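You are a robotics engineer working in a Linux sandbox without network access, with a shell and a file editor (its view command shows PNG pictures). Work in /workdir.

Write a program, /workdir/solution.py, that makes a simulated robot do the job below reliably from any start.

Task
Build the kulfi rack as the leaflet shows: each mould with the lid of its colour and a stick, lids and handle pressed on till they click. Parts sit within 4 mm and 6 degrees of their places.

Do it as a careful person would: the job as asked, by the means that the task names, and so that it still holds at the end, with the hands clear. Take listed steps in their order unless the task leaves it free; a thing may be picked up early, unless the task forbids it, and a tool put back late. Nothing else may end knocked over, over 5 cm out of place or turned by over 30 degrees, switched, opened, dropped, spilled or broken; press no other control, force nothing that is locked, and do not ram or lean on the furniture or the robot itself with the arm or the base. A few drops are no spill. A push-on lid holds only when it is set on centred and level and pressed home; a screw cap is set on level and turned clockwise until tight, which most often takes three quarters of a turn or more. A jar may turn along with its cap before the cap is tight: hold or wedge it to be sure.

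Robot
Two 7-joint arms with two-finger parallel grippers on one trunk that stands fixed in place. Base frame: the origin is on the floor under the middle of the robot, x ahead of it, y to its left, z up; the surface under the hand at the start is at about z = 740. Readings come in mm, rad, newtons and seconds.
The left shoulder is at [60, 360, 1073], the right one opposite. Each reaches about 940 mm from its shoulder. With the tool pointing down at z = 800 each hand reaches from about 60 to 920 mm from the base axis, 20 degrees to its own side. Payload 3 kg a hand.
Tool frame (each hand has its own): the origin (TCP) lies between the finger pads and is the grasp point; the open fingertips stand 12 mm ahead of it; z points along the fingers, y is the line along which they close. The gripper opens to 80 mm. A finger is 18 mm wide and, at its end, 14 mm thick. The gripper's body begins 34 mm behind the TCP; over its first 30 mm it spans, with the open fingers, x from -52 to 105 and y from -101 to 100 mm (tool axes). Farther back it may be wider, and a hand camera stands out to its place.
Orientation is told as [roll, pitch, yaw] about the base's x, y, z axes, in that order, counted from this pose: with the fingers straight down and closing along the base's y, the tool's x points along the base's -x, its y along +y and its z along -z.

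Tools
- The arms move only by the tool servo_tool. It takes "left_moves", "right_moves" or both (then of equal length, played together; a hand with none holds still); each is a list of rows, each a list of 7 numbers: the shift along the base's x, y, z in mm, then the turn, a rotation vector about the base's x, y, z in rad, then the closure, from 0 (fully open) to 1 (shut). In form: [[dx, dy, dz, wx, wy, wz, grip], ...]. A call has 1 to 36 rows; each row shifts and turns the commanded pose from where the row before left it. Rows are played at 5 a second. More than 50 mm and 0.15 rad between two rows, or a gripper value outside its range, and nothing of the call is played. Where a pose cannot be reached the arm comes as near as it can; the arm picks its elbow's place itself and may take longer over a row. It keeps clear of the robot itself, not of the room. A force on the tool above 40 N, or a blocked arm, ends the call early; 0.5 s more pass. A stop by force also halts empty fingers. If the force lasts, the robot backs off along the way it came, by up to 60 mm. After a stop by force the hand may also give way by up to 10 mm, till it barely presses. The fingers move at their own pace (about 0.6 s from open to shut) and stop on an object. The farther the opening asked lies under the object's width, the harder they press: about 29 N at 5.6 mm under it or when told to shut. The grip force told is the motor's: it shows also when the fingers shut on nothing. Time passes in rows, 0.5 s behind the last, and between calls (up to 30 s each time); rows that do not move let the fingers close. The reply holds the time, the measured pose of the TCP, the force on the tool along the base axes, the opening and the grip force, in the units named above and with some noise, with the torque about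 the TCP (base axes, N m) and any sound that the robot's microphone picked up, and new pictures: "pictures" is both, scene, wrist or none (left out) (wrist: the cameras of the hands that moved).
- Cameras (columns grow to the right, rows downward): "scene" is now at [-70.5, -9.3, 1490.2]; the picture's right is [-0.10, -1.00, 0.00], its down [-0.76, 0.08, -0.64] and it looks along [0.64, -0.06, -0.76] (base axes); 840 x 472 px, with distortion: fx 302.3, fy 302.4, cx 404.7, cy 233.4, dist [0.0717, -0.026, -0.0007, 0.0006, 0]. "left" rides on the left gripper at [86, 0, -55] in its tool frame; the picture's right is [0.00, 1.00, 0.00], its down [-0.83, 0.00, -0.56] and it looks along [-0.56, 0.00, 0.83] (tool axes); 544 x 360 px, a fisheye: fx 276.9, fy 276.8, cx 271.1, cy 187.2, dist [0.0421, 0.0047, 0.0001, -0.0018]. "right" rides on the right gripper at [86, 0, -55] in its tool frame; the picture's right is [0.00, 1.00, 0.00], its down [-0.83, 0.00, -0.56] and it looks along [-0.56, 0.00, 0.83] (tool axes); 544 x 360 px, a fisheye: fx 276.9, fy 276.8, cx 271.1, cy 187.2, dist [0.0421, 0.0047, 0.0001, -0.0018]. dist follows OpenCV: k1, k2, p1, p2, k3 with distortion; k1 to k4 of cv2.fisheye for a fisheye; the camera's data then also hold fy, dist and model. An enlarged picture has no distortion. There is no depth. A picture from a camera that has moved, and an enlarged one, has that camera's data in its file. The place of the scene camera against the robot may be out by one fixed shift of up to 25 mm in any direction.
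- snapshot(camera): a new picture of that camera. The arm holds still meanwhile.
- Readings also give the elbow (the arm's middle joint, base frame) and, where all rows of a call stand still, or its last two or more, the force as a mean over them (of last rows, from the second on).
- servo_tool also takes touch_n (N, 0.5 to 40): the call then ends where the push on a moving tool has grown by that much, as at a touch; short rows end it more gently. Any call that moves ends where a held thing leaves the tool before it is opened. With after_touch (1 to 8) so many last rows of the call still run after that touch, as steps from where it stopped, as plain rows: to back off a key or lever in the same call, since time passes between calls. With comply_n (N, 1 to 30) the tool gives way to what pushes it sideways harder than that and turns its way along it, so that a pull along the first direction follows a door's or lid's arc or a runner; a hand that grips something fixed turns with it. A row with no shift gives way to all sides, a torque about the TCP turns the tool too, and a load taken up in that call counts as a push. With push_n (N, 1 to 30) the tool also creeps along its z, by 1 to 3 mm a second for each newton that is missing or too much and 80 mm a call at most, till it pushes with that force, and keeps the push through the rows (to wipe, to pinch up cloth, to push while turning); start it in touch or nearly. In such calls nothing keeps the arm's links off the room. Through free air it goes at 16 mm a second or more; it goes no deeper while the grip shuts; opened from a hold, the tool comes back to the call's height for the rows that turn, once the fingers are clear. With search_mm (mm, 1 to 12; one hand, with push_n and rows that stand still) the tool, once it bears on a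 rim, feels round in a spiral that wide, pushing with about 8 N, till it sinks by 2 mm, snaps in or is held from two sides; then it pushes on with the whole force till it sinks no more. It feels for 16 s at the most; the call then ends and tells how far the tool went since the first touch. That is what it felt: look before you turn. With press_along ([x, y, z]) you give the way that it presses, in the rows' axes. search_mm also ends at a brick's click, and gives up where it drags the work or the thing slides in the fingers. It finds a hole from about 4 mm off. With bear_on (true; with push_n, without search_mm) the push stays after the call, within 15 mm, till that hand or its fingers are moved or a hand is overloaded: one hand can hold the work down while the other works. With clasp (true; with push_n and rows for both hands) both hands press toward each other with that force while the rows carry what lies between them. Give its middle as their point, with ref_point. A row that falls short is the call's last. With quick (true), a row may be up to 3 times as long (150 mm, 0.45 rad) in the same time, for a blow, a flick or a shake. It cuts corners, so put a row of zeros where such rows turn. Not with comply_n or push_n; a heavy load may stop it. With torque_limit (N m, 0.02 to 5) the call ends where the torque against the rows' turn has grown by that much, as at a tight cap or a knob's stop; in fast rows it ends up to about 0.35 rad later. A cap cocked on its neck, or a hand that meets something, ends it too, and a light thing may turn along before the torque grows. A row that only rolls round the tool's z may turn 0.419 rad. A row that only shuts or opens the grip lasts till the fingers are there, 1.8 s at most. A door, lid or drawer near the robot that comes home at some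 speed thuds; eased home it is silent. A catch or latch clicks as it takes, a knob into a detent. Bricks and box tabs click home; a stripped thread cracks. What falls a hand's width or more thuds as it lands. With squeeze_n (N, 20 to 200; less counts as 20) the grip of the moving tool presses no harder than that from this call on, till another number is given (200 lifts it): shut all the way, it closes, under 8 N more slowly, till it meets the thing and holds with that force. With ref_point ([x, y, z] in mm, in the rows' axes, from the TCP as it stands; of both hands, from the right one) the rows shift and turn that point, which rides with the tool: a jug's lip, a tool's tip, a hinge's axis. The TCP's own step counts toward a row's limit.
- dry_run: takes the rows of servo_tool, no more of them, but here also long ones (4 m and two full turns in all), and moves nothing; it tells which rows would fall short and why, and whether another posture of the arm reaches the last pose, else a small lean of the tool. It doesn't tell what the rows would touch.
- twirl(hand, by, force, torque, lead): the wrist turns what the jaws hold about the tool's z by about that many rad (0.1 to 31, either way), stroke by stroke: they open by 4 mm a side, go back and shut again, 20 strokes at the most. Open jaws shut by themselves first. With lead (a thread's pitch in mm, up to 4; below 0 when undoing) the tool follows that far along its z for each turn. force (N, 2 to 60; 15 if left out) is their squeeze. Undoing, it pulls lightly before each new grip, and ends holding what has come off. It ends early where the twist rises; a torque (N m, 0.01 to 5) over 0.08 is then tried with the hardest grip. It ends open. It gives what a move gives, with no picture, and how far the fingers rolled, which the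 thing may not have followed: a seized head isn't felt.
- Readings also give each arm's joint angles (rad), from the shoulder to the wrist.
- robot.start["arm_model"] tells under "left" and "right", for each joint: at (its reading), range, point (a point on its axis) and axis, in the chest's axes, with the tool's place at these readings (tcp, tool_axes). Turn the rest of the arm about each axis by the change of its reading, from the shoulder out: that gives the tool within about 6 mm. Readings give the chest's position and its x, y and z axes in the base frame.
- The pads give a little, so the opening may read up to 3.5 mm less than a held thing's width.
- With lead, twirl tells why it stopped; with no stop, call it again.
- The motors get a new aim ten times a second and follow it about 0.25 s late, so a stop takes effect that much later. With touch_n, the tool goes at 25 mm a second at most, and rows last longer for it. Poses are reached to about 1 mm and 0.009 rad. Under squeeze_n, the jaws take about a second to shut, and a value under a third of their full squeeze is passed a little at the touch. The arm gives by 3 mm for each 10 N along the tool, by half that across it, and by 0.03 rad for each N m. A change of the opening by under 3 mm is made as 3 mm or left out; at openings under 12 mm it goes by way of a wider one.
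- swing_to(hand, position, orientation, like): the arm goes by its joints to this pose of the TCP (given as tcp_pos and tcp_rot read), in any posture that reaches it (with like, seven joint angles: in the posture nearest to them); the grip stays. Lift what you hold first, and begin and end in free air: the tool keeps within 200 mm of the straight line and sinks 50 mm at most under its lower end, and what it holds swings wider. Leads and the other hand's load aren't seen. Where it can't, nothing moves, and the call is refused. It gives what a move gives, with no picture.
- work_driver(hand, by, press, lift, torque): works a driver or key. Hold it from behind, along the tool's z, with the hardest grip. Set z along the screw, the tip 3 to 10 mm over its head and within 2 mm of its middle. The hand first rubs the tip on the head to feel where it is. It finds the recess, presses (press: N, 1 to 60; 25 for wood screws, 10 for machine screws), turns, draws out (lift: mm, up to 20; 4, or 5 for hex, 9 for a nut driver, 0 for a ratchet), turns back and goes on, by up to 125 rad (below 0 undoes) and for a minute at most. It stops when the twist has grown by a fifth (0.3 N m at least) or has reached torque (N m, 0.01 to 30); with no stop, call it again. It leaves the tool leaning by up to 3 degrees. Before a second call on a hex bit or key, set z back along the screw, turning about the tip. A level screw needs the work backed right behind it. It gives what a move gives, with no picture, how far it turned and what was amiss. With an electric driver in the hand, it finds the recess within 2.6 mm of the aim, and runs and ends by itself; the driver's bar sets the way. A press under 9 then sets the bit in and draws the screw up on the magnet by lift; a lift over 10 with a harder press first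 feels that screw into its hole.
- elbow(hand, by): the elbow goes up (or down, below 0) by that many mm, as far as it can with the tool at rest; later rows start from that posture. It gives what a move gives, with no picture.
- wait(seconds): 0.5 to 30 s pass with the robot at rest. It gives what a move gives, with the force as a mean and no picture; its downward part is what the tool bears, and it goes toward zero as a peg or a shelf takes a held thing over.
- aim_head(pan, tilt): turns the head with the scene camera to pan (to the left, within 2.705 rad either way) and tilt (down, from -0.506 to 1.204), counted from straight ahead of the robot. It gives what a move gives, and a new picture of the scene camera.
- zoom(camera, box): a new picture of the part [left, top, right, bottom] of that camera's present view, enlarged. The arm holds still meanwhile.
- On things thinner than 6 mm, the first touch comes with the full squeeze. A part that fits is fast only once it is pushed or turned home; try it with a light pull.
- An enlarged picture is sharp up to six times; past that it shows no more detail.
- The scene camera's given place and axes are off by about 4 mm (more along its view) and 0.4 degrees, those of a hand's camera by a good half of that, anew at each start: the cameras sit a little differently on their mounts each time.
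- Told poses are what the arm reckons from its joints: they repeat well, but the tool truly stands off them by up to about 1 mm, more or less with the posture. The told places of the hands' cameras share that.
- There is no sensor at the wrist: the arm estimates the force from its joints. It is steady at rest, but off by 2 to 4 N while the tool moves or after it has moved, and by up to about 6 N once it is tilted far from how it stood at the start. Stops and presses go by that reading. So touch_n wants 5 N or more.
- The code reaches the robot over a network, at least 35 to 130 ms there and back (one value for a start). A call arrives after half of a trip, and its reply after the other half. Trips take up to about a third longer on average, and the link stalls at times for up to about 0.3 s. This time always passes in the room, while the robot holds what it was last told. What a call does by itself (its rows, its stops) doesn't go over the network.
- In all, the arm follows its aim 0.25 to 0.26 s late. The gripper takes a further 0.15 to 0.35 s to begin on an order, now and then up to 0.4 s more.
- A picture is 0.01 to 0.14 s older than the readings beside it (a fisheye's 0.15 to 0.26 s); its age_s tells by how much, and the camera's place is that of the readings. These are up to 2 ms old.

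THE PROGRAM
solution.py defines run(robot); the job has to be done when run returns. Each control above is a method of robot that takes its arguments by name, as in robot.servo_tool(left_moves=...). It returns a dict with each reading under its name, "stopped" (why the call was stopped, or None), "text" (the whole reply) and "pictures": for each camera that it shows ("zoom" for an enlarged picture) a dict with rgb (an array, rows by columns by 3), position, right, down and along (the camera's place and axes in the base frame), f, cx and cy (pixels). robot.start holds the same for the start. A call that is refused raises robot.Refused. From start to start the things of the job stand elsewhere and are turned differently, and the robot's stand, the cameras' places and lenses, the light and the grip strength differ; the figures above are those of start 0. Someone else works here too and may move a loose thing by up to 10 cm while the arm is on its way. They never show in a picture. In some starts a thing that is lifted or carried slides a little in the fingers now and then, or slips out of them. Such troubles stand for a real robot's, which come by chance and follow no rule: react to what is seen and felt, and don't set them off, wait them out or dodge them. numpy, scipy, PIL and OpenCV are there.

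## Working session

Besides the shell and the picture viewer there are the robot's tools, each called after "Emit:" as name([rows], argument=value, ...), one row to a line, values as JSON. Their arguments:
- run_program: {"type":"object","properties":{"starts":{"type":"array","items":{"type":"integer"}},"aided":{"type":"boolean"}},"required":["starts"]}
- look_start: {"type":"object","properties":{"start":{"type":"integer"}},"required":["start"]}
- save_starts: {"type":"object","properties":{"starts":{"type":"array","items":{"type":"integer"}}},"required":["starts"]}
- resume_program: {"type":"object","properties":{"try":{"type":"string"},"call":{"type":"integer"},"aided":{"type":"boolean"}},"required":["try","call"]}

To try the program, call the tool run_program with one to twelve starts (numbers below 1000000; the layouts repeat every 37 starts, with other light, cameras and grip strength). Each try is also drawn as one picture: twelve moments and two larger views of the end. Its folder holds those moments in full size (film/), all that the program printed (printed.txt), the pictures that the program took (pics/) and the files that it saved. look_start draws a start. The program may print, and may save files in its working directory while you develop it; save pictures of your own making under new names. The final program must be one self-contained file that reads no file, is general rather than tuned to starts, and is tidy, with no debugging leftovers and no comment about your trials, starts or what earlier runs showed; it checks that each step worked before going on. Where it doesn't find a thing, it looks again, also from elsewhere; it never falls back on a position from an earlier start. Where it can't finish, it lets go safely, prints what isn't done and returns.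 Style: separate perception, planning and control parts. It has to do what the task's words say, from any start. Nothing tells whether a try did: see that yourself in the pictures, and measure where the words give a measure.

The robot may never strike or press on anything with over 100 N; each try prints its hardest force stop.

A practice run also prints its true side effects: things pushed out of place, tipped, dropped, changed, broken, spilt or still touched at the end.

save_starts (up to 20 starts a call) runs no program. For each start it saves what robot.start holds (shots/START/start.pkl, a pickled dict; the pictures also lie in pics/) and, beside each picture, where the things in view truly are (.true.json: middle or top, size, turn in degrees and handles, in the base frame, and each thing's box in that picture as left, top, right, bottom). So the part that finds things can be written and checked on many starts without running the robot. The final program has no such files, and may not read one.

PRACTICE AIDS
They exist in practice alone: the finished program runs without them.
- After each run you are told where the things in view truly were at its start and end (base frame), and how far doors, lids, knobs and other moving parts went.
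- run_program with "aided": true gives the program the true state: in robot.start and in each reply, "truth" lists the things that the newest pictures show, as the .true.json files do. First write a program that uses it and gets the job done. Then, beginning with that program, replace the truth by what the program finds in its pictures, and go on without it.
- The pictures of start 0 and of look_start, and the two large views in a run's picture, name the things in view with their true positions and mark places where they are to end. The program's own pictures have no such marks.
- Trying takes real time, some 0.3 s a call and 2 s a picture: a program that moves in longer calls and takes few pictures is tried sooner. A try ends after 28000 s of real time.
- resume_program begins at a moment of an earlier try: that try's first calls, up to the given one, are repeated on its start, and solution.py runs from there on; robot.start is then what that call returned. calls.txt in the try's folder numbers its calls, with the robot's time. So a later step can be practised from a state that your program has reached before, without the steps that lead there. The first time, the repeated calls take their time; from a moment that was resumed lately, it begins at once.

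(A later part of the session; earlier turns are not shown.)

Emit:
run_program(starts=[103,115,119,122,128,132,133,135], aided=true)

```text
start 103: the program ran to its end; ended at 133 s after 48 calls; force stops 0; side effects: none; picture: runs/041_start103/film.png
truly, at the start (base frame, mm): kulfi rack base middle [725.0, -5.0, 753.0], turned -129.0 degrees; rack post middle [582.0, -146.0, 782.0], turned -136.0 degrees; rack post middle [530.0, -196.0, 782.0], turned -136.0 degrees; holed deck middle [603.0, 73.0, 762.0], turned -133.0 degrees; orange kulfi mould middle [784.0, 203.0, 782.0], turned -44.0 degrees; bamboo stick middle [623.0, -163.0, 810.0], turned -136.0 degrees; green kulfi mould middle [802.0, 315.0, 782.0], turned 146.0 degrees; bamboo stick middle [597.0, -187.0, 810.0], turned -136.0 degrees; pink kulfi mould middle [866.0, 181.0, 782.0], turned 87.0 degrees; bamboo stick middle [571.0, -212.0, 810.0], turned -136.0 degrees; purple kulfi mould middle [917.0, 124.0, 782.0], turned -51.0 degrees; bamboo stick middle [545.0, -237.0, 810.0], turned -136.0 degrees; orange mould lid middle [391.0, -134.0, 749.0], turned -66.0 degrees; green mould lid middle [442.0, -69.0, 749.0], turned -132.0 degrees; pink mould lid middle [446.0, -189.0, 749.0], turned -156.0 degrees; purple mould lid middle [397.0, -3.0, 749.0], turned 88.0 degrees
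truly, at the end (base frame, mm): kulfi rack base middle [725.0, -5.0, 753.0], turned -129.0 degrees; rack post middle [582.0, -146.0, 782.0], turned -136.0 degrees; rack post middle [530.0, -196.0, 782.0], turned -136.0 degrees; holed deck middle [603.0, 73.0, 762.0], turned -133.0 degrees; orange kulfi mould middle [784.0, 203.0, 782.0], turned -44.0 degrees; bamboo stick middle [623.0, -163.0, 810.0], turned -136.0 degrees; green kulfi mould middle [802.0, 315.0, 782.0], turned 146.0 degrees; bamboo stick middle [597.0, -187.0, 810.0], turned -136.0 degrees; pink kulfi mould middle [866.0, 181.0, 782.0], turned 87.0 degrees; bamboo stick middle [571.0, -212.0, 810.0], turned -136.0 degrees; purple kulfi mould middle [917.0, 124.0, 782.0], turned -51.0 degrees; bamboo stick middle [545.0, -237.0, 810.0], turned -136.0 degrees; orange mould lid middle [391.0, -134.0, 749.0], turned -66.0 degrees; green mould lid middle [442.0, -69.0, 749.0], turned -132.0 degrees; pink mould lid middle [446.0, -189.0, 749.0], turned -156.0 degrees; purple mould lid middle [397.0, -3.0, 749.0], turned 88.0 degrees
  133 ** 133  fit83 measure_leaflet leaflet q0.95 d [-0.1  3.9  0.8] lean 0.1 dyaw -0.3

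start 115: the program ran to its end; ended at 131 s after 47 calls; force stops 0; side effects: none; picture: runs/041_start115/film.png
truly, at the start (base frame, mm): kulfi rack base middle [692.0, -148.0, 753.0], turned -129.0 degrees; rack post middle [517.0, -279.0, 782.0], turned -129.0 degrees; rack post middle [471.0, -335.0, 782.0], turned -129.0 degrees; holed deck middle [557.0, -46.0, 762.0], turned -123.0 degrees; orange kulfi mould middle [717.0, 85.0, 782.0], turned 68.0 degrees; bamboo stick middle [559.0, -291.0, 810.0], turned -129.0 degrees; green kulfi mould middle [740.0, 238.0, 782.0], turned -166.0 degrees; bamboo stick middle [536.0, -319.0, 810.0], turned -129.0 degrees; pink kulfi mould middle [801.0, 192.0, 782.0], turned -15.0 degrees; bamboo stick middle [513.0, -347.0, 810.0], turned -129.0 degrees; purple kulfi mould middle [890.0, 79.0, 782.0], turned -150.0 degrees; bamboo stick middle [491.0, -374.0, 810.0], turned -129.0 degrees; orange mould lid middle [747.0, -359.0, 749.0], turned -79.0 degrees; green mould lid middle [595.0, -424.0, 749.0], turned 162.0 degrees; pink mould lid middle [374.0, -311.0, 749.0], turned -49.0 degrees; purple mould lid middle [446.0, -196.0, 749.0], turned 52.0 degrees
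truly, at the end (base frame, mm): kulfi rack base middle [692.0, -148.0, 753.0], turned -129.0 degrees; rack post middle [517.0, -279.0, 782.0], turned -129.0 degrees; rack post middle [471.0, -335.0, 782.0], turned -129.0 degrees; holed deck middle [557.0, -46.0, 762.0], turned -123.0 degrees; orange kulfi mould middle [717.0, 85.0, 782.0], turned 68.0 degrees; bamboo stick middle [559.0, -291.0, 810.0], turned -129.0 degrees; green kulfi mould middle [740.0, 238.0, 782.0], turned -166.0 degrees; bamboo stick middle [536.0, -319.0, 810.0], turned -129.0 degrees; pink kulfi mould middle [801.0, 192.0, 782.0], turned -15.0 degrees; bamboo stick middle [513.0, -347.0, 810.0], turned -129.0 degrees; purple kulfi mould middle [890.0, 79.0, 782.0], turned -150.0 degrees; bamboo stick middle [491.0, -374.0, 810.0], turned -129.0 degrees; orange mould lid middle [747.0, -359.0, 749.0], turned -79.0 degrees; green mould lid middle [595.0, -424.0, 749.0], turned 162.0 degrees; pink mould lid middle [374.0, -311.0, 749.0], turned -49.0 degrees; purple mould lid middle [446.0, -196.0, 749.0], turned 52.0 degrees
  131 ** 131  fit99 measure_leaflet leaflet q0.89 d [-1.2  0.5 -0.2] lean 0.3 dyaw -0.5

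start 119: the program ran to its end; ended at 134 s after 48 calls; force stops 0; side effects: none; picture: runs/041_start119/film.png
truly, at the start (base frame, mm): kulfi rack base middle [650.0, -83.0, 753.0], turned -132.0 degrees; rack post middle [525.0, -267.0, 782.0], turned -135.0 degrees; rack post middle [474.0, -318.0, 782.0], turned -135.0 degrees; holed deck middle [560.0, 27.0, 762.0], turned -134.0 degrees; orange kulfi mould middle [712.0, 148.0, 782.0], turned -174.0 degrees; bamboo stick middle [566.0, -282.0, 810.0], turned -135.0 degrees; green kulfi mould middle [765.0, 60.0, 782.0], turned -44.0 degrees; bamboo stick middle [541.0, -308.0, 810.0], turned -135.0 degrees; pink kulfi mould middle [810.0, 196.0, 782.0], turned -61.0 degrees; bamboo stick middle [515.0, -333.0, 810.0], turned -135.0 degrees; purple kulfi mould middle [864.0, 107.0, 782.0], turned -69.0 degrees; bamboo stick middle [490.0, -359.0, 810.0], turned -135.0 degrees; orange mould lid middle [391.0, -282.0, 749.0], turned -105.0 degrees; green mould lid middle [350.0, -164.0, 749.0], turned -33.0 degrees; pink mould lid middle [586.0, -436.0, 749.0], turned -73.0 degrees; purple mould lid middle [452.0, -175.0, 749.0], turned 175.0 degrees
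truly, at the end (base frame, mm): kulfi rack base middle [650.0, -83.0, 753.0], turned -132.0 degrees; rack post middle [525.0, -267.0, 782.0], turned -135.0 degrees; rack post middle [474.0, -318.0, 782.0], turned -135.0 degrees; holed deck middle [560.0, 27.0, 762.0], turned -134.0 degrees; orange kulfi mould middle [712.0, 148.0, 782.0], turned -174.0 degrees; bamboo stick middle [566.0, -282.0, 810.0], turned -135.0 degrees; green kulfi mould middle [765.0, 60.0, 782.0], turned -44.0 degrees; bamboo stick middle [541.0, -308.0, 810.0], turned -135.0 degrees; pink kulfi mould middle [810.0, 196.0, 782.0], turned -61.0 degrees; bamboo stick middle [515.0, -333.0, 810.0], turned -135.0 degrees; purple kulfi mould middle [864.0, 107.0, 782.0], turned -69.0 degrees; bamboo stick middle [490.0, -359.0, 810.0], turned -135.0 degrees; orange mould lid middle [391.0, -282.0, 749.0], turned -105.0 degrees; green mould lid middle [350.0, -164.0, 749.0], turned -33.0 degrees; pink mould lid middle [586.0, -436.0, 749.0], turned -73.0 degrees; purple mould lid middle [452.0, -175.0, 749.0], turned 175.0 degrees
  134 ** 134  fit99 measure_leaflet leaflet q0.85 d [-0.6  0.6 -0.2] lean 0.3 dyaw -0.6

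start 122: the program ran to its end; ended at 130 s after 47 calls; force stops 0; side effects: none; picture: runs/041_start122/film.png
truly, at the start (base frame, mm): kulfi rack base middle [737.0, 23.0, 753.0], turned -125.0 degrees; rack post middle [598.0, -122.0, 782.0], turned -136.0 degrees; rack post middle [546.0, -172.0, 782.0], turned -136.0 degrees; holed deck middle [623.0, 159.0, 762.0], turned -139.0 degrees; orange kulfi mould middle [813.0, 261.0, 782.0], turned -46.0 degrees; bamboo stick middle [639.0, -139.0, 810.0], turned -136.0 degrees; green kulfi mould middle [907.0, 127.0, 782.0], turned -8.0 degrees; bamboo stick middle [613.0, -163.0, 810.0], turned -136.0 degrees; pink kulfi mould middle [957.0, 218.0, 782.0], turned -131.0 degrees; bamboo stick middle [587.0, -188.0, 810.0], turned -136.0 degrees; purple kulfi mould middle [884.0, 289.0, 782.0], turned 74.0 degrees; bamboo stick middle [561.0, -213.0, 810.0], turned -136.0 degrees; orange mould lid middle [413.0, -60.0, 749.0], turned 42.0 degrees; green mould lid middle [452.0, 4.0, 749.0], turned -22.0 degrees; pink mould lid middle [513.0, -38.0, 749.0], turned 129.0 degrees; purple mould lid middle [660.0, -248.0, 749.0], turned 93.0 degrees
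truly, at the end (base frame, mm): kulfi rack base middle [737.0, 23.0, 753.0], turned -125.0 degrees; rack post middle [598.0, -122.0, 782.0], turned -136.0 degrees; rack post middle [546.0, -172.0, 782.0], turned -136.0 degrees; holed deck middle [623.0, 159.0, 762.0], turned -139.0 degrees; orange kulfi mould middle [813.0, 261.0, 782.0], turned -46.0 degrees; bamboo stick middle [639.0, -139.0, 810.0], turned -136.0 degrees; green kulfi mould middle [907.0, 127.0, 782.0], turned -8.0 degrees; bamboo stick middle [613.0, -163.0, 810.0], turned -136.0 degrees; pink kulfi mould middle [957.0, 218.0, 782.0], turned -131.0 degrees; bamboo stick middle [587.0, -188.0, 810.0], turned -136.0 degrees; purple kulfi mould middle [884.0, 289.0, 782.0], turned 74.0 degrees; bamboo stick middle [561.0, -213.0, 810.0], turned -136.0 degrees; orange mould lid middle [413.0, -60.0, 749.0], turned 42.0 degrees; green mould lid middle [452.0, 4.0, 749.0], turned -22.0 degrees; pink mould lid middle [513.0, -38.0, 749.0], turned 129.0 degrees; purple mould lid middle [660.0, -248.0, 749.0], turned 93.0 degrees
  130 ** 130  fit92 measure_leaflet leaflet q0.96 d [-9.6  5.   0.3] lean 0.1 dyaw -1.1

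start 128: the program ran to its end; ended at 133 s after 48 calls; force stops 0; side effects: none; picture: runs/041_start128/film.png
truly, at the start (base frame, mm): kulfi rack base middle [649.0, 6.0, 753.0], turned -132.0 degrees; rack post middle [515.0, -196.0, 782.0], turned -138.0 degrees; rack post middle [462.0, -244.0, 782.0], turned -138.0 degrees; holed deck middle [532.0, 96.0, 762.0], turned -137.0 degrees; orange kulfi mould middle [823.0, 148.0, 782.0], turned 132.0 degrees; bamboo stick middle [555.0, -214.0, 810.0], turned -138.0 degrees; green kulfi mould middle [755.0, 227.0, 782.0], turned -21.0 degrees; bamboo stick middle [529.0, -238.0, 810.0], turned -138.0 degrees; pink kulfi mould middle [817.0, 265.0, 782.0], turned 159.0 degrees; bamboo stick middle [502.0, -262.0, 810.0], turned -138.0 degrees; purple kulfi mould middle [696.0, 275.0, 782.0], turned 71.0 degrees; bamboo stick middle [475.0, -286.0, 810.0], turned -138.0 degrees; orange mould lid middle [639.0, -305.0, 749.0], turned 64.0 degrees; green mould lid middle [363.0, -96.0, 749.0], turned -138.0 degrees; pink mould lid middle [412.0, -189.0, 749.0], turned -137.0 degrees; purple mould lid middle [470.0, -126.0, 749.0], turned -104.0 degrees
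truly, at the end (base frame, mm): kulfi rack base middle [649.0, 6.0, 753.0], turned -132.0 degrees; rack post middle [515.0, -196.0, 782.0], turned -138.0 degrees; rack post middle [462.0, -244.0, 782.0], turned -138.0 degrees; holed deck middle [532.0, 96.0, 762.0], turned -137.0 degrees; orange kulfi mould middle [823.0, 148.0, 782.0], turned 132.0 degrees; bamboo stick middle [555.0, -214.0, 810.0], turned -138.0 degrees; green kulfi mould middle [755.0, 227.0, 782.0], turned -21.0 degrees; bamboo stick middle [529.0, -238.0, 810.0], turned -138.0 degrees; pink kulfi mould middle [817.0, 265.0, 782.0], turned 159.0 degrees; bamboo stick middle [502.0, -262.0, 810.0], turned -138.0 degrees; purple kulfi mould middle [696.0, 275.0, 782.0], turned 71.0 degrees; bamboo stick middle [475.0, -286.0, 810.0], turned -138.0 degrees; orange mould lid middle [639.0, -305.0, 749.0], turned 64.0 degrees; green mould lid middle [363.0, -96.0, 749.0], turned -138.0 degrees; pink mould lid middle [412.0, -189.0, 749.0], turned -137.0 degrees; purple mould lid middle [470.0, -126.0, 749.0], turned -104.0 degrees
  133 ** 133  fit87 measure_leaflet leaflet q0.85 d [-3.3  0.4 -0.1] lean 0.4 dyaw -0.7

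start 132: the program ran to its end; ended at 133 s after 48 calls; force stops 0; side effects: none; picture: runs/041_start132/film.png
truly, at the start (base frame, mm): kulfi rack base middle [602.0, -123.0, 753.0], turned -143.0 degrees; rack post middle [551.0, -367.0, 782.0], turned -122.0 degrees; rack post middle [512.0, -427.0, 782.0], turned -122.0 degrees; holed deck middle [467.0, -39.0, 762.0], turned -132.0 degrees; orange kulfi mould middle [809.0, 3.0, 782.0], turned 167.0 degrees; bamboo stick middle [594.0, -373.0, 810.0], turned -122.0 degrees; green kulfi mould middle [683.0, 106.0, 782.0], turned 106.0 degrees; bamboo stick middle [575.0, -403.0, 810.0], turned -122.0 degrees; pink kulfi mould middle [707.0, 198.0, 782.0], turned 81.0 degrees; bamboo stick middle [556.0, -434.0, 810.0], turned -122.0 degrees; purple kulfi mould middle [720.0, 36.0, 782.0], turned -126.0 degrees; bamboo stick middle [537.0, -464.0, 810.0], turned -122.0 degrees; orange mould lid middle [291.0, -249.0, 749.0], turned -113.0 degrees; green mould lid middle [358.0, -207.0, 749.0], turned 142.0 degrees; pink mould lid middle [359.0, -310.0, 749.0], turned 166.0 degrees; purple mould lid middle [455.0, -259.0, 749.0], turned -134.0 degrees
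truly, at the end (base frame, mm): kulfi rack base middle [602.0, -123.0, 753.0], turned -143.0 degrees; rack post middle [551.0, -367.0, 782.0], turned -122.0 degrees; rack post middle [512.0, -427.0, 782.0], turned -122.0 degrees; holed deck middle [467.0, -39.0, 762.0], turned -132.0 degrees; orange kulfi mould middle [809.0, 3.0, 782.0], turned 167.0 degrees; bamboo stick middle [594.0, -373.0, 810.0], turned -122.0 degrees; green kulfi mould middle [683.0, 106.0, 782.0], turned 106.0 degrees; bamboo stick middle [575.0, -403.0, 810.0], turned -122.0 degrees; pink kulfi mould middle [707.0, 198.0, 782.0], turned 81.0 degrees; bamboo stick middle [556.0, -434.0, 810.0], turned -122.0 degrees; purple kulfi mould middle [720.0, 36.0, 782.0], turned -126.0 degrees; bamboo stick middle [537.0, -464.0, 810.0], turned -122.0 degrees; orange mould lid middle [291.0, -249.0, 749.0], turned -113.0 degrees; green mould lid middle [358.0, -207.0, 749.0], turned 142.0 degrees; pink mould lid middle [359.0, -310.0, 749.0], turned 166.0 degrees; purple mould lid middle [455.0, -259.0, 749.0], turned -134.0 degrees
  133 ** 133  fit84 measure_leaflet leaflet q0.78 d [-6.5  0.3 -0. ] lean 0.0 dyaw 1.1

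start 133: the program ran to its end; ended at 134 s after 48 calls; force stops 0; side effects: none; picture: runs/041_start133/film.png
truly, at the start (base frame, mm): kulfi rack base middle [646.0, -117.0, 753.0], turned -116.0 degrees; rack post middle [505.0, -293.0, 782.0], turned -141.0 degrees; rack post middle [449.0, -339.0, 782.0], turned -141.0 degrees; holed deck middle [500.0, -6.0, 762.0], turned -130.0 degrees; orange kulfi mould middle [699.0, 137.0, 782.0], turned -153.0 degrees; bamboo stick middle [544.0, -313.0, 810.0], turned -141.0 degrees; green kulfi mould middle [798.0, 156.0, 782.0], turned 115.0 degrees; bamboo stick middle [516.0, -336.0, 810.0], turned -141.0 degrees; pink kulfi mould middle [764.0, 51.0, 782.0], turned 101.0 degrees; bamboo stick middle [489.0, -358.0, 810.0], turned -141.0 degrees; purple kulfi mould middle [841.0, 69.0, 782.0], turned -49.0 degrees; bamboo stick middle [461.0, -381.0, 810.0], turned -141.0 degrees; orange mould lid middle [386.0, -200.0, 749.0], turned -175.0 degrees; green mould lid middle [372.0, -314.0, 749.0], turned 110.0 degrees; pink mould lid middle [600.0, -497.0, 749.0], turned -89.0 degrees; purple mould lid middle [297.0, -230.0, 749.0], turned 102.0 degrees
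truly, at the end (base frame, mm): kulfi rack base middle [646.0, -117.0, 753.0], turned -116.0 degrees; rack post middle [505.0, -293.0, 782.0], turned -141.0 degrees; rack post middle [449.0, -339.0, 782.0], turned -141.0 degrees; holed deck middle [500.0, -6.0, 762.0], turned -130.0 degrees; orange kulfi mould middle [699.0, 137.0, 782.0], turned -153.0 degrees; bamboo stick middle [544.0, -313.0, 810.0], turned -141.0 degrees; green kulfi mould middle [798.0, 156.0, 782.0], turned 115.0 degrees; bamboo stick middle [516.0, -336.0, 810.0], turned -141.0 degrees; pink kulfi mould middle [764.0, 51.0, 782.0], turned 101.0 degrees; bamboo stick middle [489.0, -358.0, 810.0], turned -141.0 degrees; purple kulfi mould middle [841.0, 69.0, 782.0], turned -49.0 degrees; bamboo stick middle [461.0, -381.0, 810.0], turned -141.0 degrees; orange mould lid middle [386.0, -200.0, 749.0], turned -175.0 degrees; green mould lid middle [372.0, -314.0, 749.0], turned 110.0 degrees; pink mould lid middle [600.0, -497.0, 749.0], turned -89.0 degrees; purple mould lid middle [297.0, -230.0, 749.0], turned 102.0 degrees
  134 ** 134  fit83 measure_leaflet leaflet q0.87 d [ 1.7  1.7 -0.3] lean 0.4 dyaw -0.2

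start 135: the program ran to its end; ended at 134 s after 48 calls; force stops 0; side effects: none; picture: runs/041_start135/film.png
truly, at the start (base frame, mm): kulfi rack base middle [645.0, -87.0, 753.0], turned -135.0 degrees; rack post middle [520.0, -268.0, 782.0], turned -138.0 degrees; rack post middle [467.0, -317.0, 782.0], turned -138.0 degrees; holed deck middle [529.0, 8.0, 762.0], turned -128.0 degrees; orange kulfi mould middle [644.0, 159.0, 782.0], turned -28.0 degrees; bamboo stick middle [560.0, -286.0, 810.0], turned -138.0 degrees; green kulfi mould middle [799.0, 60.0, 782.0], turned 106.0 degrees; bamboo stick middle [533.0, -310.0, 810.0], turned -138.0 degrees; pink kulfi mould middle [743.0, 127.0, 782.0], turned -176.0 degrees; bamboo stick middle [507.0, -334.0, 810.0], turned -138.0 degrees; purple kulfi mould middle [730.0, 219.0, 782.0], turned -80.0 degrees; bamboo stick middle [480.0, -358.0, 810.0], turned -138.0 degrees; orange mould lid middle [429.0, -213.0, 749.0], turned -13.0 degrees; green mould lid middle [352.0, -149.0, 749.0], turned 104.0 degrees; pink mould lid middle [382.0, -285.0, 749.0], turned -31.0 degrees; purple mould lid middle [595.0, -345.0, 749.0], turned 146.0 degrees
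truly, at the end (base frame, mm): kulfi rack base middle [645.0, -87.0, 753.0], turned -135.0 degrees; rack post middle [520.0, -268.0, 782.0], turned -138.0 degrees; rack post middle [467.0, -317.0, 782.0], turned -138.0 degrees; holed deck middle [529.0, 8.0, 762.0], turned -128.0 degrees; orange kulfi mould middle [644.0, 159.0, 782.0], turned -28.0 degrees; bamboo stick middle [560.0, -286.0, 810.0], turned -138.0 degrees; green kulfi mould middle [799.0, 60.0, 782.0], turned 106.0 degrees; bamboo stick middle [533.0, -310.0, 810.0], turned -138.0 degrees; pink kulfi mould middle [743.0, 127.0, 782.0], turned -176.0 degrees; bamboo stick middle [507.0, -334.0, 810.0], turned -138.0 degrees; purple kulfi mould middle [730.0, 219.0, 782.0], turned -80.0 degrees; bamboo stick middle [480.0, -358.0, 810.0], turned -138.0 degrees; orange mould lid middle [429.0, -213.0, 749.0], turned -13.0 degrees; green mould lid middle [352.0, -149.0, 749.0], turned 104.0 degrees; pink mould lid middle [382.0, -285.0, 749.0], turned -31.0 degrees; purple mould lid middle [595.0, -345.0, 749.0], turned 146.0 degrees
  134 ** 134  fit67 measure_leaflet leaflet q0.82 d [-1.4  1.3 -0.3] lean 0.2 dyaw -0.9
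```

```bash
cd /workdir; ls; ls dev; wc -l src/* solution.py; ls runs | tail -20; cat build.sh
```

```text
__pycache__
build.sh
dev
mont.py
pics
runs
shots
solution.py
src
start0
tab.py
bias.py
cal.json
debug.py
dims.py
ed.py
ev.sh
fits.py
g_job_old.py
jt.py
last.py
leaf.json
leaf37.json
lib0.py
lib1.py
real.pkl
rect.py
refit.py
scene.json
src_v1
src_v26
src_v30
src_v33
src_v37
stats.py
t10.py
t11.py
t12.py
t13.py
t14.py
t15.py
t16.py
t17.py
t18.py
t19.py
t2.py
t20.py
t21.py
t22.py
t23.py
t24.py
t25.py
t26.py
t27.py
t28.py
t29.py
t3.py
t30.py
t31.py
t32.py
t33.py
t34.py
t35.py
t36.py
t37.py
t38.py
t39.py
t4.py
t40.py
t41.py
t42.py
t43.py
t44.py
t45.py
t46.py
t47.py
t48.py
t49.py
t5.py
t50.py
t51.py
t52.py
t53.py
t54.py
t55.py
t56.py
t57.py
t58.py
t59.py
t6.py
t60.py
t61.py
t62.py
t7.py
t8.py
t9.py
t_cal.py
util.py
w.py
w141.py
world141.json
x_35.py
x_drop.py
x_dry.py
x_flip.py
x_leaf.py
x_lie.py
x_meet.py
x_par.py
x_post.py
x_resume.py
x_room.py
x_skip.py
x_survey.py
x_world141.py
   414 src/a_geometry.py
   305 src/b_fit.py
   304 src/c_find.py
   746 src/d_plan.py
   325 src/e_control.py
   286 src/f_watch.py
   258 src/g_handle.py
   213 src/h_job.py
  2929 solution.py
  5780 total
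037_start138
037_start139
037_start140
037_start141
037_start142
037_start143
037_start144
037_start145
037_start146
038_start141
039_start141
040_start141
041_start103
041_start115
041_start119
041_start122
041_start128
041_start132
041_start133
041_start135
#!/bin/bash
# ./build.sh [debug [extra files]]
cd /workdir; cat src/*.py > solution.py
if [ "$1" = debug ]; then cat dev/debug.py "${@:2}" >> solution.py; fi
python3 -m py_compile solution.py && wc -l solution.py
```

```bash
cd /workdir; ./build.sh; awk 'length>100' solution.py | wc -l; rm -rf dev/src_v42; cp -r src dev/src_v42; cat src/h_job.py
```

```text
2851 solution.py
0
# ======================================================================================
# The job
# ======================================================================================

EASY = 60       # the highest cost of a transfer that is taken without looking for a better way
STROKES = 10    # the most that are made with a rake before it is put back


@dataclass(eq=False)
class Seat:
    """A place for a part, with the things that fit it and the one that was put there.

    It lies on its supports (things or other seats), that far off their middle and at that height.
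    """
    name: str
    kind: Kind
    choices: list
    supports: list
    height: float
    offset: tuple = (0, 0)
    part: Thing = None
    patience: int = 10

    @property
    def bearers(self):
        return [it.part if isinstance(it, Seat) else it for it in self.supports]

    @property
    def ready(self):
        """Whether the bearers are known to be in place."""
        return all(it and not it.lost and (it.carrier or it.shape not in KINDS)
                   for it in self.bearers)

    def spots(self):
        """Where each bearer meets the part."""
        spots = [it.middle + facing_away(it.pose)[:3, :2] @ self.offset for it in self.bearers]
        return [np.r_[spot[:2], TABLE + self.height + self.kind.depth] for spot in spots]

    def pose(self):
        spots = self.spots()
        dx, dy, _ = spots[1] - spots[0] if len(spots) > 1 else self.bearers[0].pose[:3, 0]
        return upright(*np.mean(spots, 0)[:2], TABLE + self.height, np.arctan2(dy, dx))


def leaflet_steps(world):
    """The seats of each step of the leaflet."""
    posts = [Seat(f"{side} post", POSTS, world.all_of(POST), world.all_of(BASE), 10, (x, 0))
             for side, x in zip(SIDES, PIN_PLACES)]
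    deck = Seat("deck", DECKS, world.all_of(DECK), posts, 58)
    moulds, lids, sticks = [], [], []
    for colour, x in MOULD_PLACES.items():
        moulds += [Seat(f"{colour} mould", MOULDS, world.all_of(MOULD, colour), [deck], 10, (x, 0))]
        lids += [Seat(f"{colour} lid", LIDS, world.all_of(LID, colour), moulds[-1:], 87.5)]
        sticks += [Seat(f"{colour} stick", STICKS, world.all_of(STICK), lids[-1:], 15)]
    handle = Seat("handle", HANDLES, world.all_of(HANDLE), [deck], 63)
    return [posts, [deck], moulds, lids, sticks, [handle]]


def holder_seat(stick):
    """The place in the holder where this stick stands."""
    holder = stick.carrier
    offset = (stick.middle - holder.middle) @ facing_away(holder.pose)[:3, :2]
    return Seat("holder", replace(STICKS, depth=35, hover=70), [stick], [holder], 8, offset)


class Builder:
    """Takes the parts to their seats, step by step, and tries again what did not work."""

    def __init__(self, robot):
        self.world = World()
        self.crew = Crew(robot, self.world)
        self.observer = Observer(robot, self.crew)
        self.handler = Handler(self.crew, self.observer)
        self.steps, self.failures = [], Counter()

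    @property
    def seats(self):
        return list(itertools.chain(*self.steps))

    def build(self):
        self.observer.survey()
        self.steps = leaflet_steps(self.world)
        while seats := self.due_seats():
            seats = [seat for seat in seats if seat.patience > 0 and seat.ready]
            if not seats:
                raise Setback("the next step can't be done")
            self.attempt(seats)

    def due_seats(self):
        """The empty seats of the first step that is not done, once all things are looked for."""
        with contextlib.suppress(Setback):
            self.observer.find_missing()
        for seat in self.seats:
            if seat.part and not seat.part.carrier:
                seat.part = None
        empty = [[seat for seat in step if not seat.part] for step in self.steps]
        return next(filter(None, empty), [])

    def attempt(self, seats):
        """Tries to bring one part to one of these seats, or nearer to that."""
        seat, plan = seats[0], None
        try:
            if choice := self.choose(seats):
                seat, plan = choice
                self.transfer(seat, plan)
            else:
                thing, plan = self.choose_rake(seats)
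                self.rake_out(thing, plan)
        except Setback as why:
            print(f"{seat.name}: {why}")
            if plan and not isinstance(why, Slip):
                self.failures[plan.thing, plan.side, plan.grip] += 1
            self.handler.free_hand()
        seat.patience -= 1

    def transfer(self, seat, plan):
        if seat.kind is HANDLES and not plan.aside:
            self.observer.measure_ahead(seat.bearers[0], seat.spots()[0])
        self.handler.pick(plan)
        if plan.grip.passes:
            self.handler.hand_over()
        if plan.aside:
            self.handler.put_down(plan.goal)
        else:
            self.handler.put_in(seat)

    def rake_out(self, thing, plan):
        """Borrows a stick to draw a thing to where it can be taken."""
        rake = plan.thing
        home = next((seat for seat in self.seats if seat.part is rake), None) or holder_seat(rake)
        self.handler.pick(plan)
        for _ in range(STROKES):
            with trying(thing.name):
                self.observer.find_missing()
                if (thing.lost or not self.handler.rake(thing)
                        or is_free(thing, self.crew.obstacles(thing))):
                    break
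        self.handler.put_in(home)

    def finish(self):
        """Takes the hands away and tells what is left to do."""
        with contextlib.suppress(Setback):
            self.handler.free_hand()
            self.crew.park()
        undone = [seat.name for seat in self.seats if not seat.part]
        if undone or not self.steps:
            print("Not done:", ", ".join(undone) or "the whole rack")
        else:
            print("The rack is built.")

    # ------------------------------------------------------------ choosing

    def spares(self, seat):
        """The things that could go to a seat."""
        seated = [other.part for other in self.seats]
        return [thing for thing in seat.choices if thing not in seated and not thing.lost]

    def pickup(self, thing):
        return Pickup(thing, self.crew.obstacles(thing), self.failures)

    def transfers(self, seat, detours):
        """The transfers that serve a seat, the best first; with detours, also by way of a rest."""
        plans = []
        for pickup in map(self.pickup, self.spares(seat)):
            plans += [pickup.transfers(seat.pose())]
            plans += [pickup.detours(self.world, seat.pose())] if detours else []
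        return heapq.merge(*plans, key=by_cost)

    def choose(self, seats):
        """The first seat with an easy transfer; failing that, the first with any."""
        for detours, seat in itertools.product((False, True), seats):
            for plan in at_most(12, self.transfers(seat, detours)):
                if plan.cost > EASY and not detours:
                    break
                if self.can_do(plan):
                    return seat, plan
        return None

    def choose_rake(self, seats):
        """A part that lies where no hand can take it, and how to take a stick that gets it out."""
        sticks = [stick for stick in self.world.all_of(STICK) if stick.carrier and not stick.lost]
        for thing in dict.fromkeys(itertools.chain(*map(self.spares, seats))):
            for side in nearest_first(thing.middle) * can_be_raked(thing):
                plans = heapq.merge(*[self.pickup(it).takings() for it in sticks], key=by_cost)
                plans = at_most(6, (plan for plan in plans if plan.side == side))
                for plan in at_most(1, filter(self.can_do, plans)):
                    if any(Raking(self.world, thing, plan.thing, side, plan.hold).series()):
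                        return thing, plan
        self.crew.untwist()
        raise Setback("no part can be brought there")

    def can_do(self, plan):
        """Whether the arm reaches every pose of a transfer."""
        self.crew.take(plan.side)
        entry, lookout = way_in(plan.thing, plan.pick)
        onward = []
        if plan.place and not plan.grip.passes:
            above = raised(plan.place.tool, KINDS[plan.thing.shape].hover)
            load = replace(plan.thing, pose=plan.hold)
            onward = [*self.crew.route(entry, above, load, plan.thing), plan.place.tool]
        reached = self.crew.can_travel(lookout, entry, plan.pick.tool, entry, *onward)
        self.failures[plan.thing, plan.side, plan.grip] += 0.5 * (not reached)
        return reached


def run(robot):
    builder = Builder(robot)
    try:
        builder.build()
    except Setback as why:
        print("Giving up:", why)
    finally:
        builder.finish()
```

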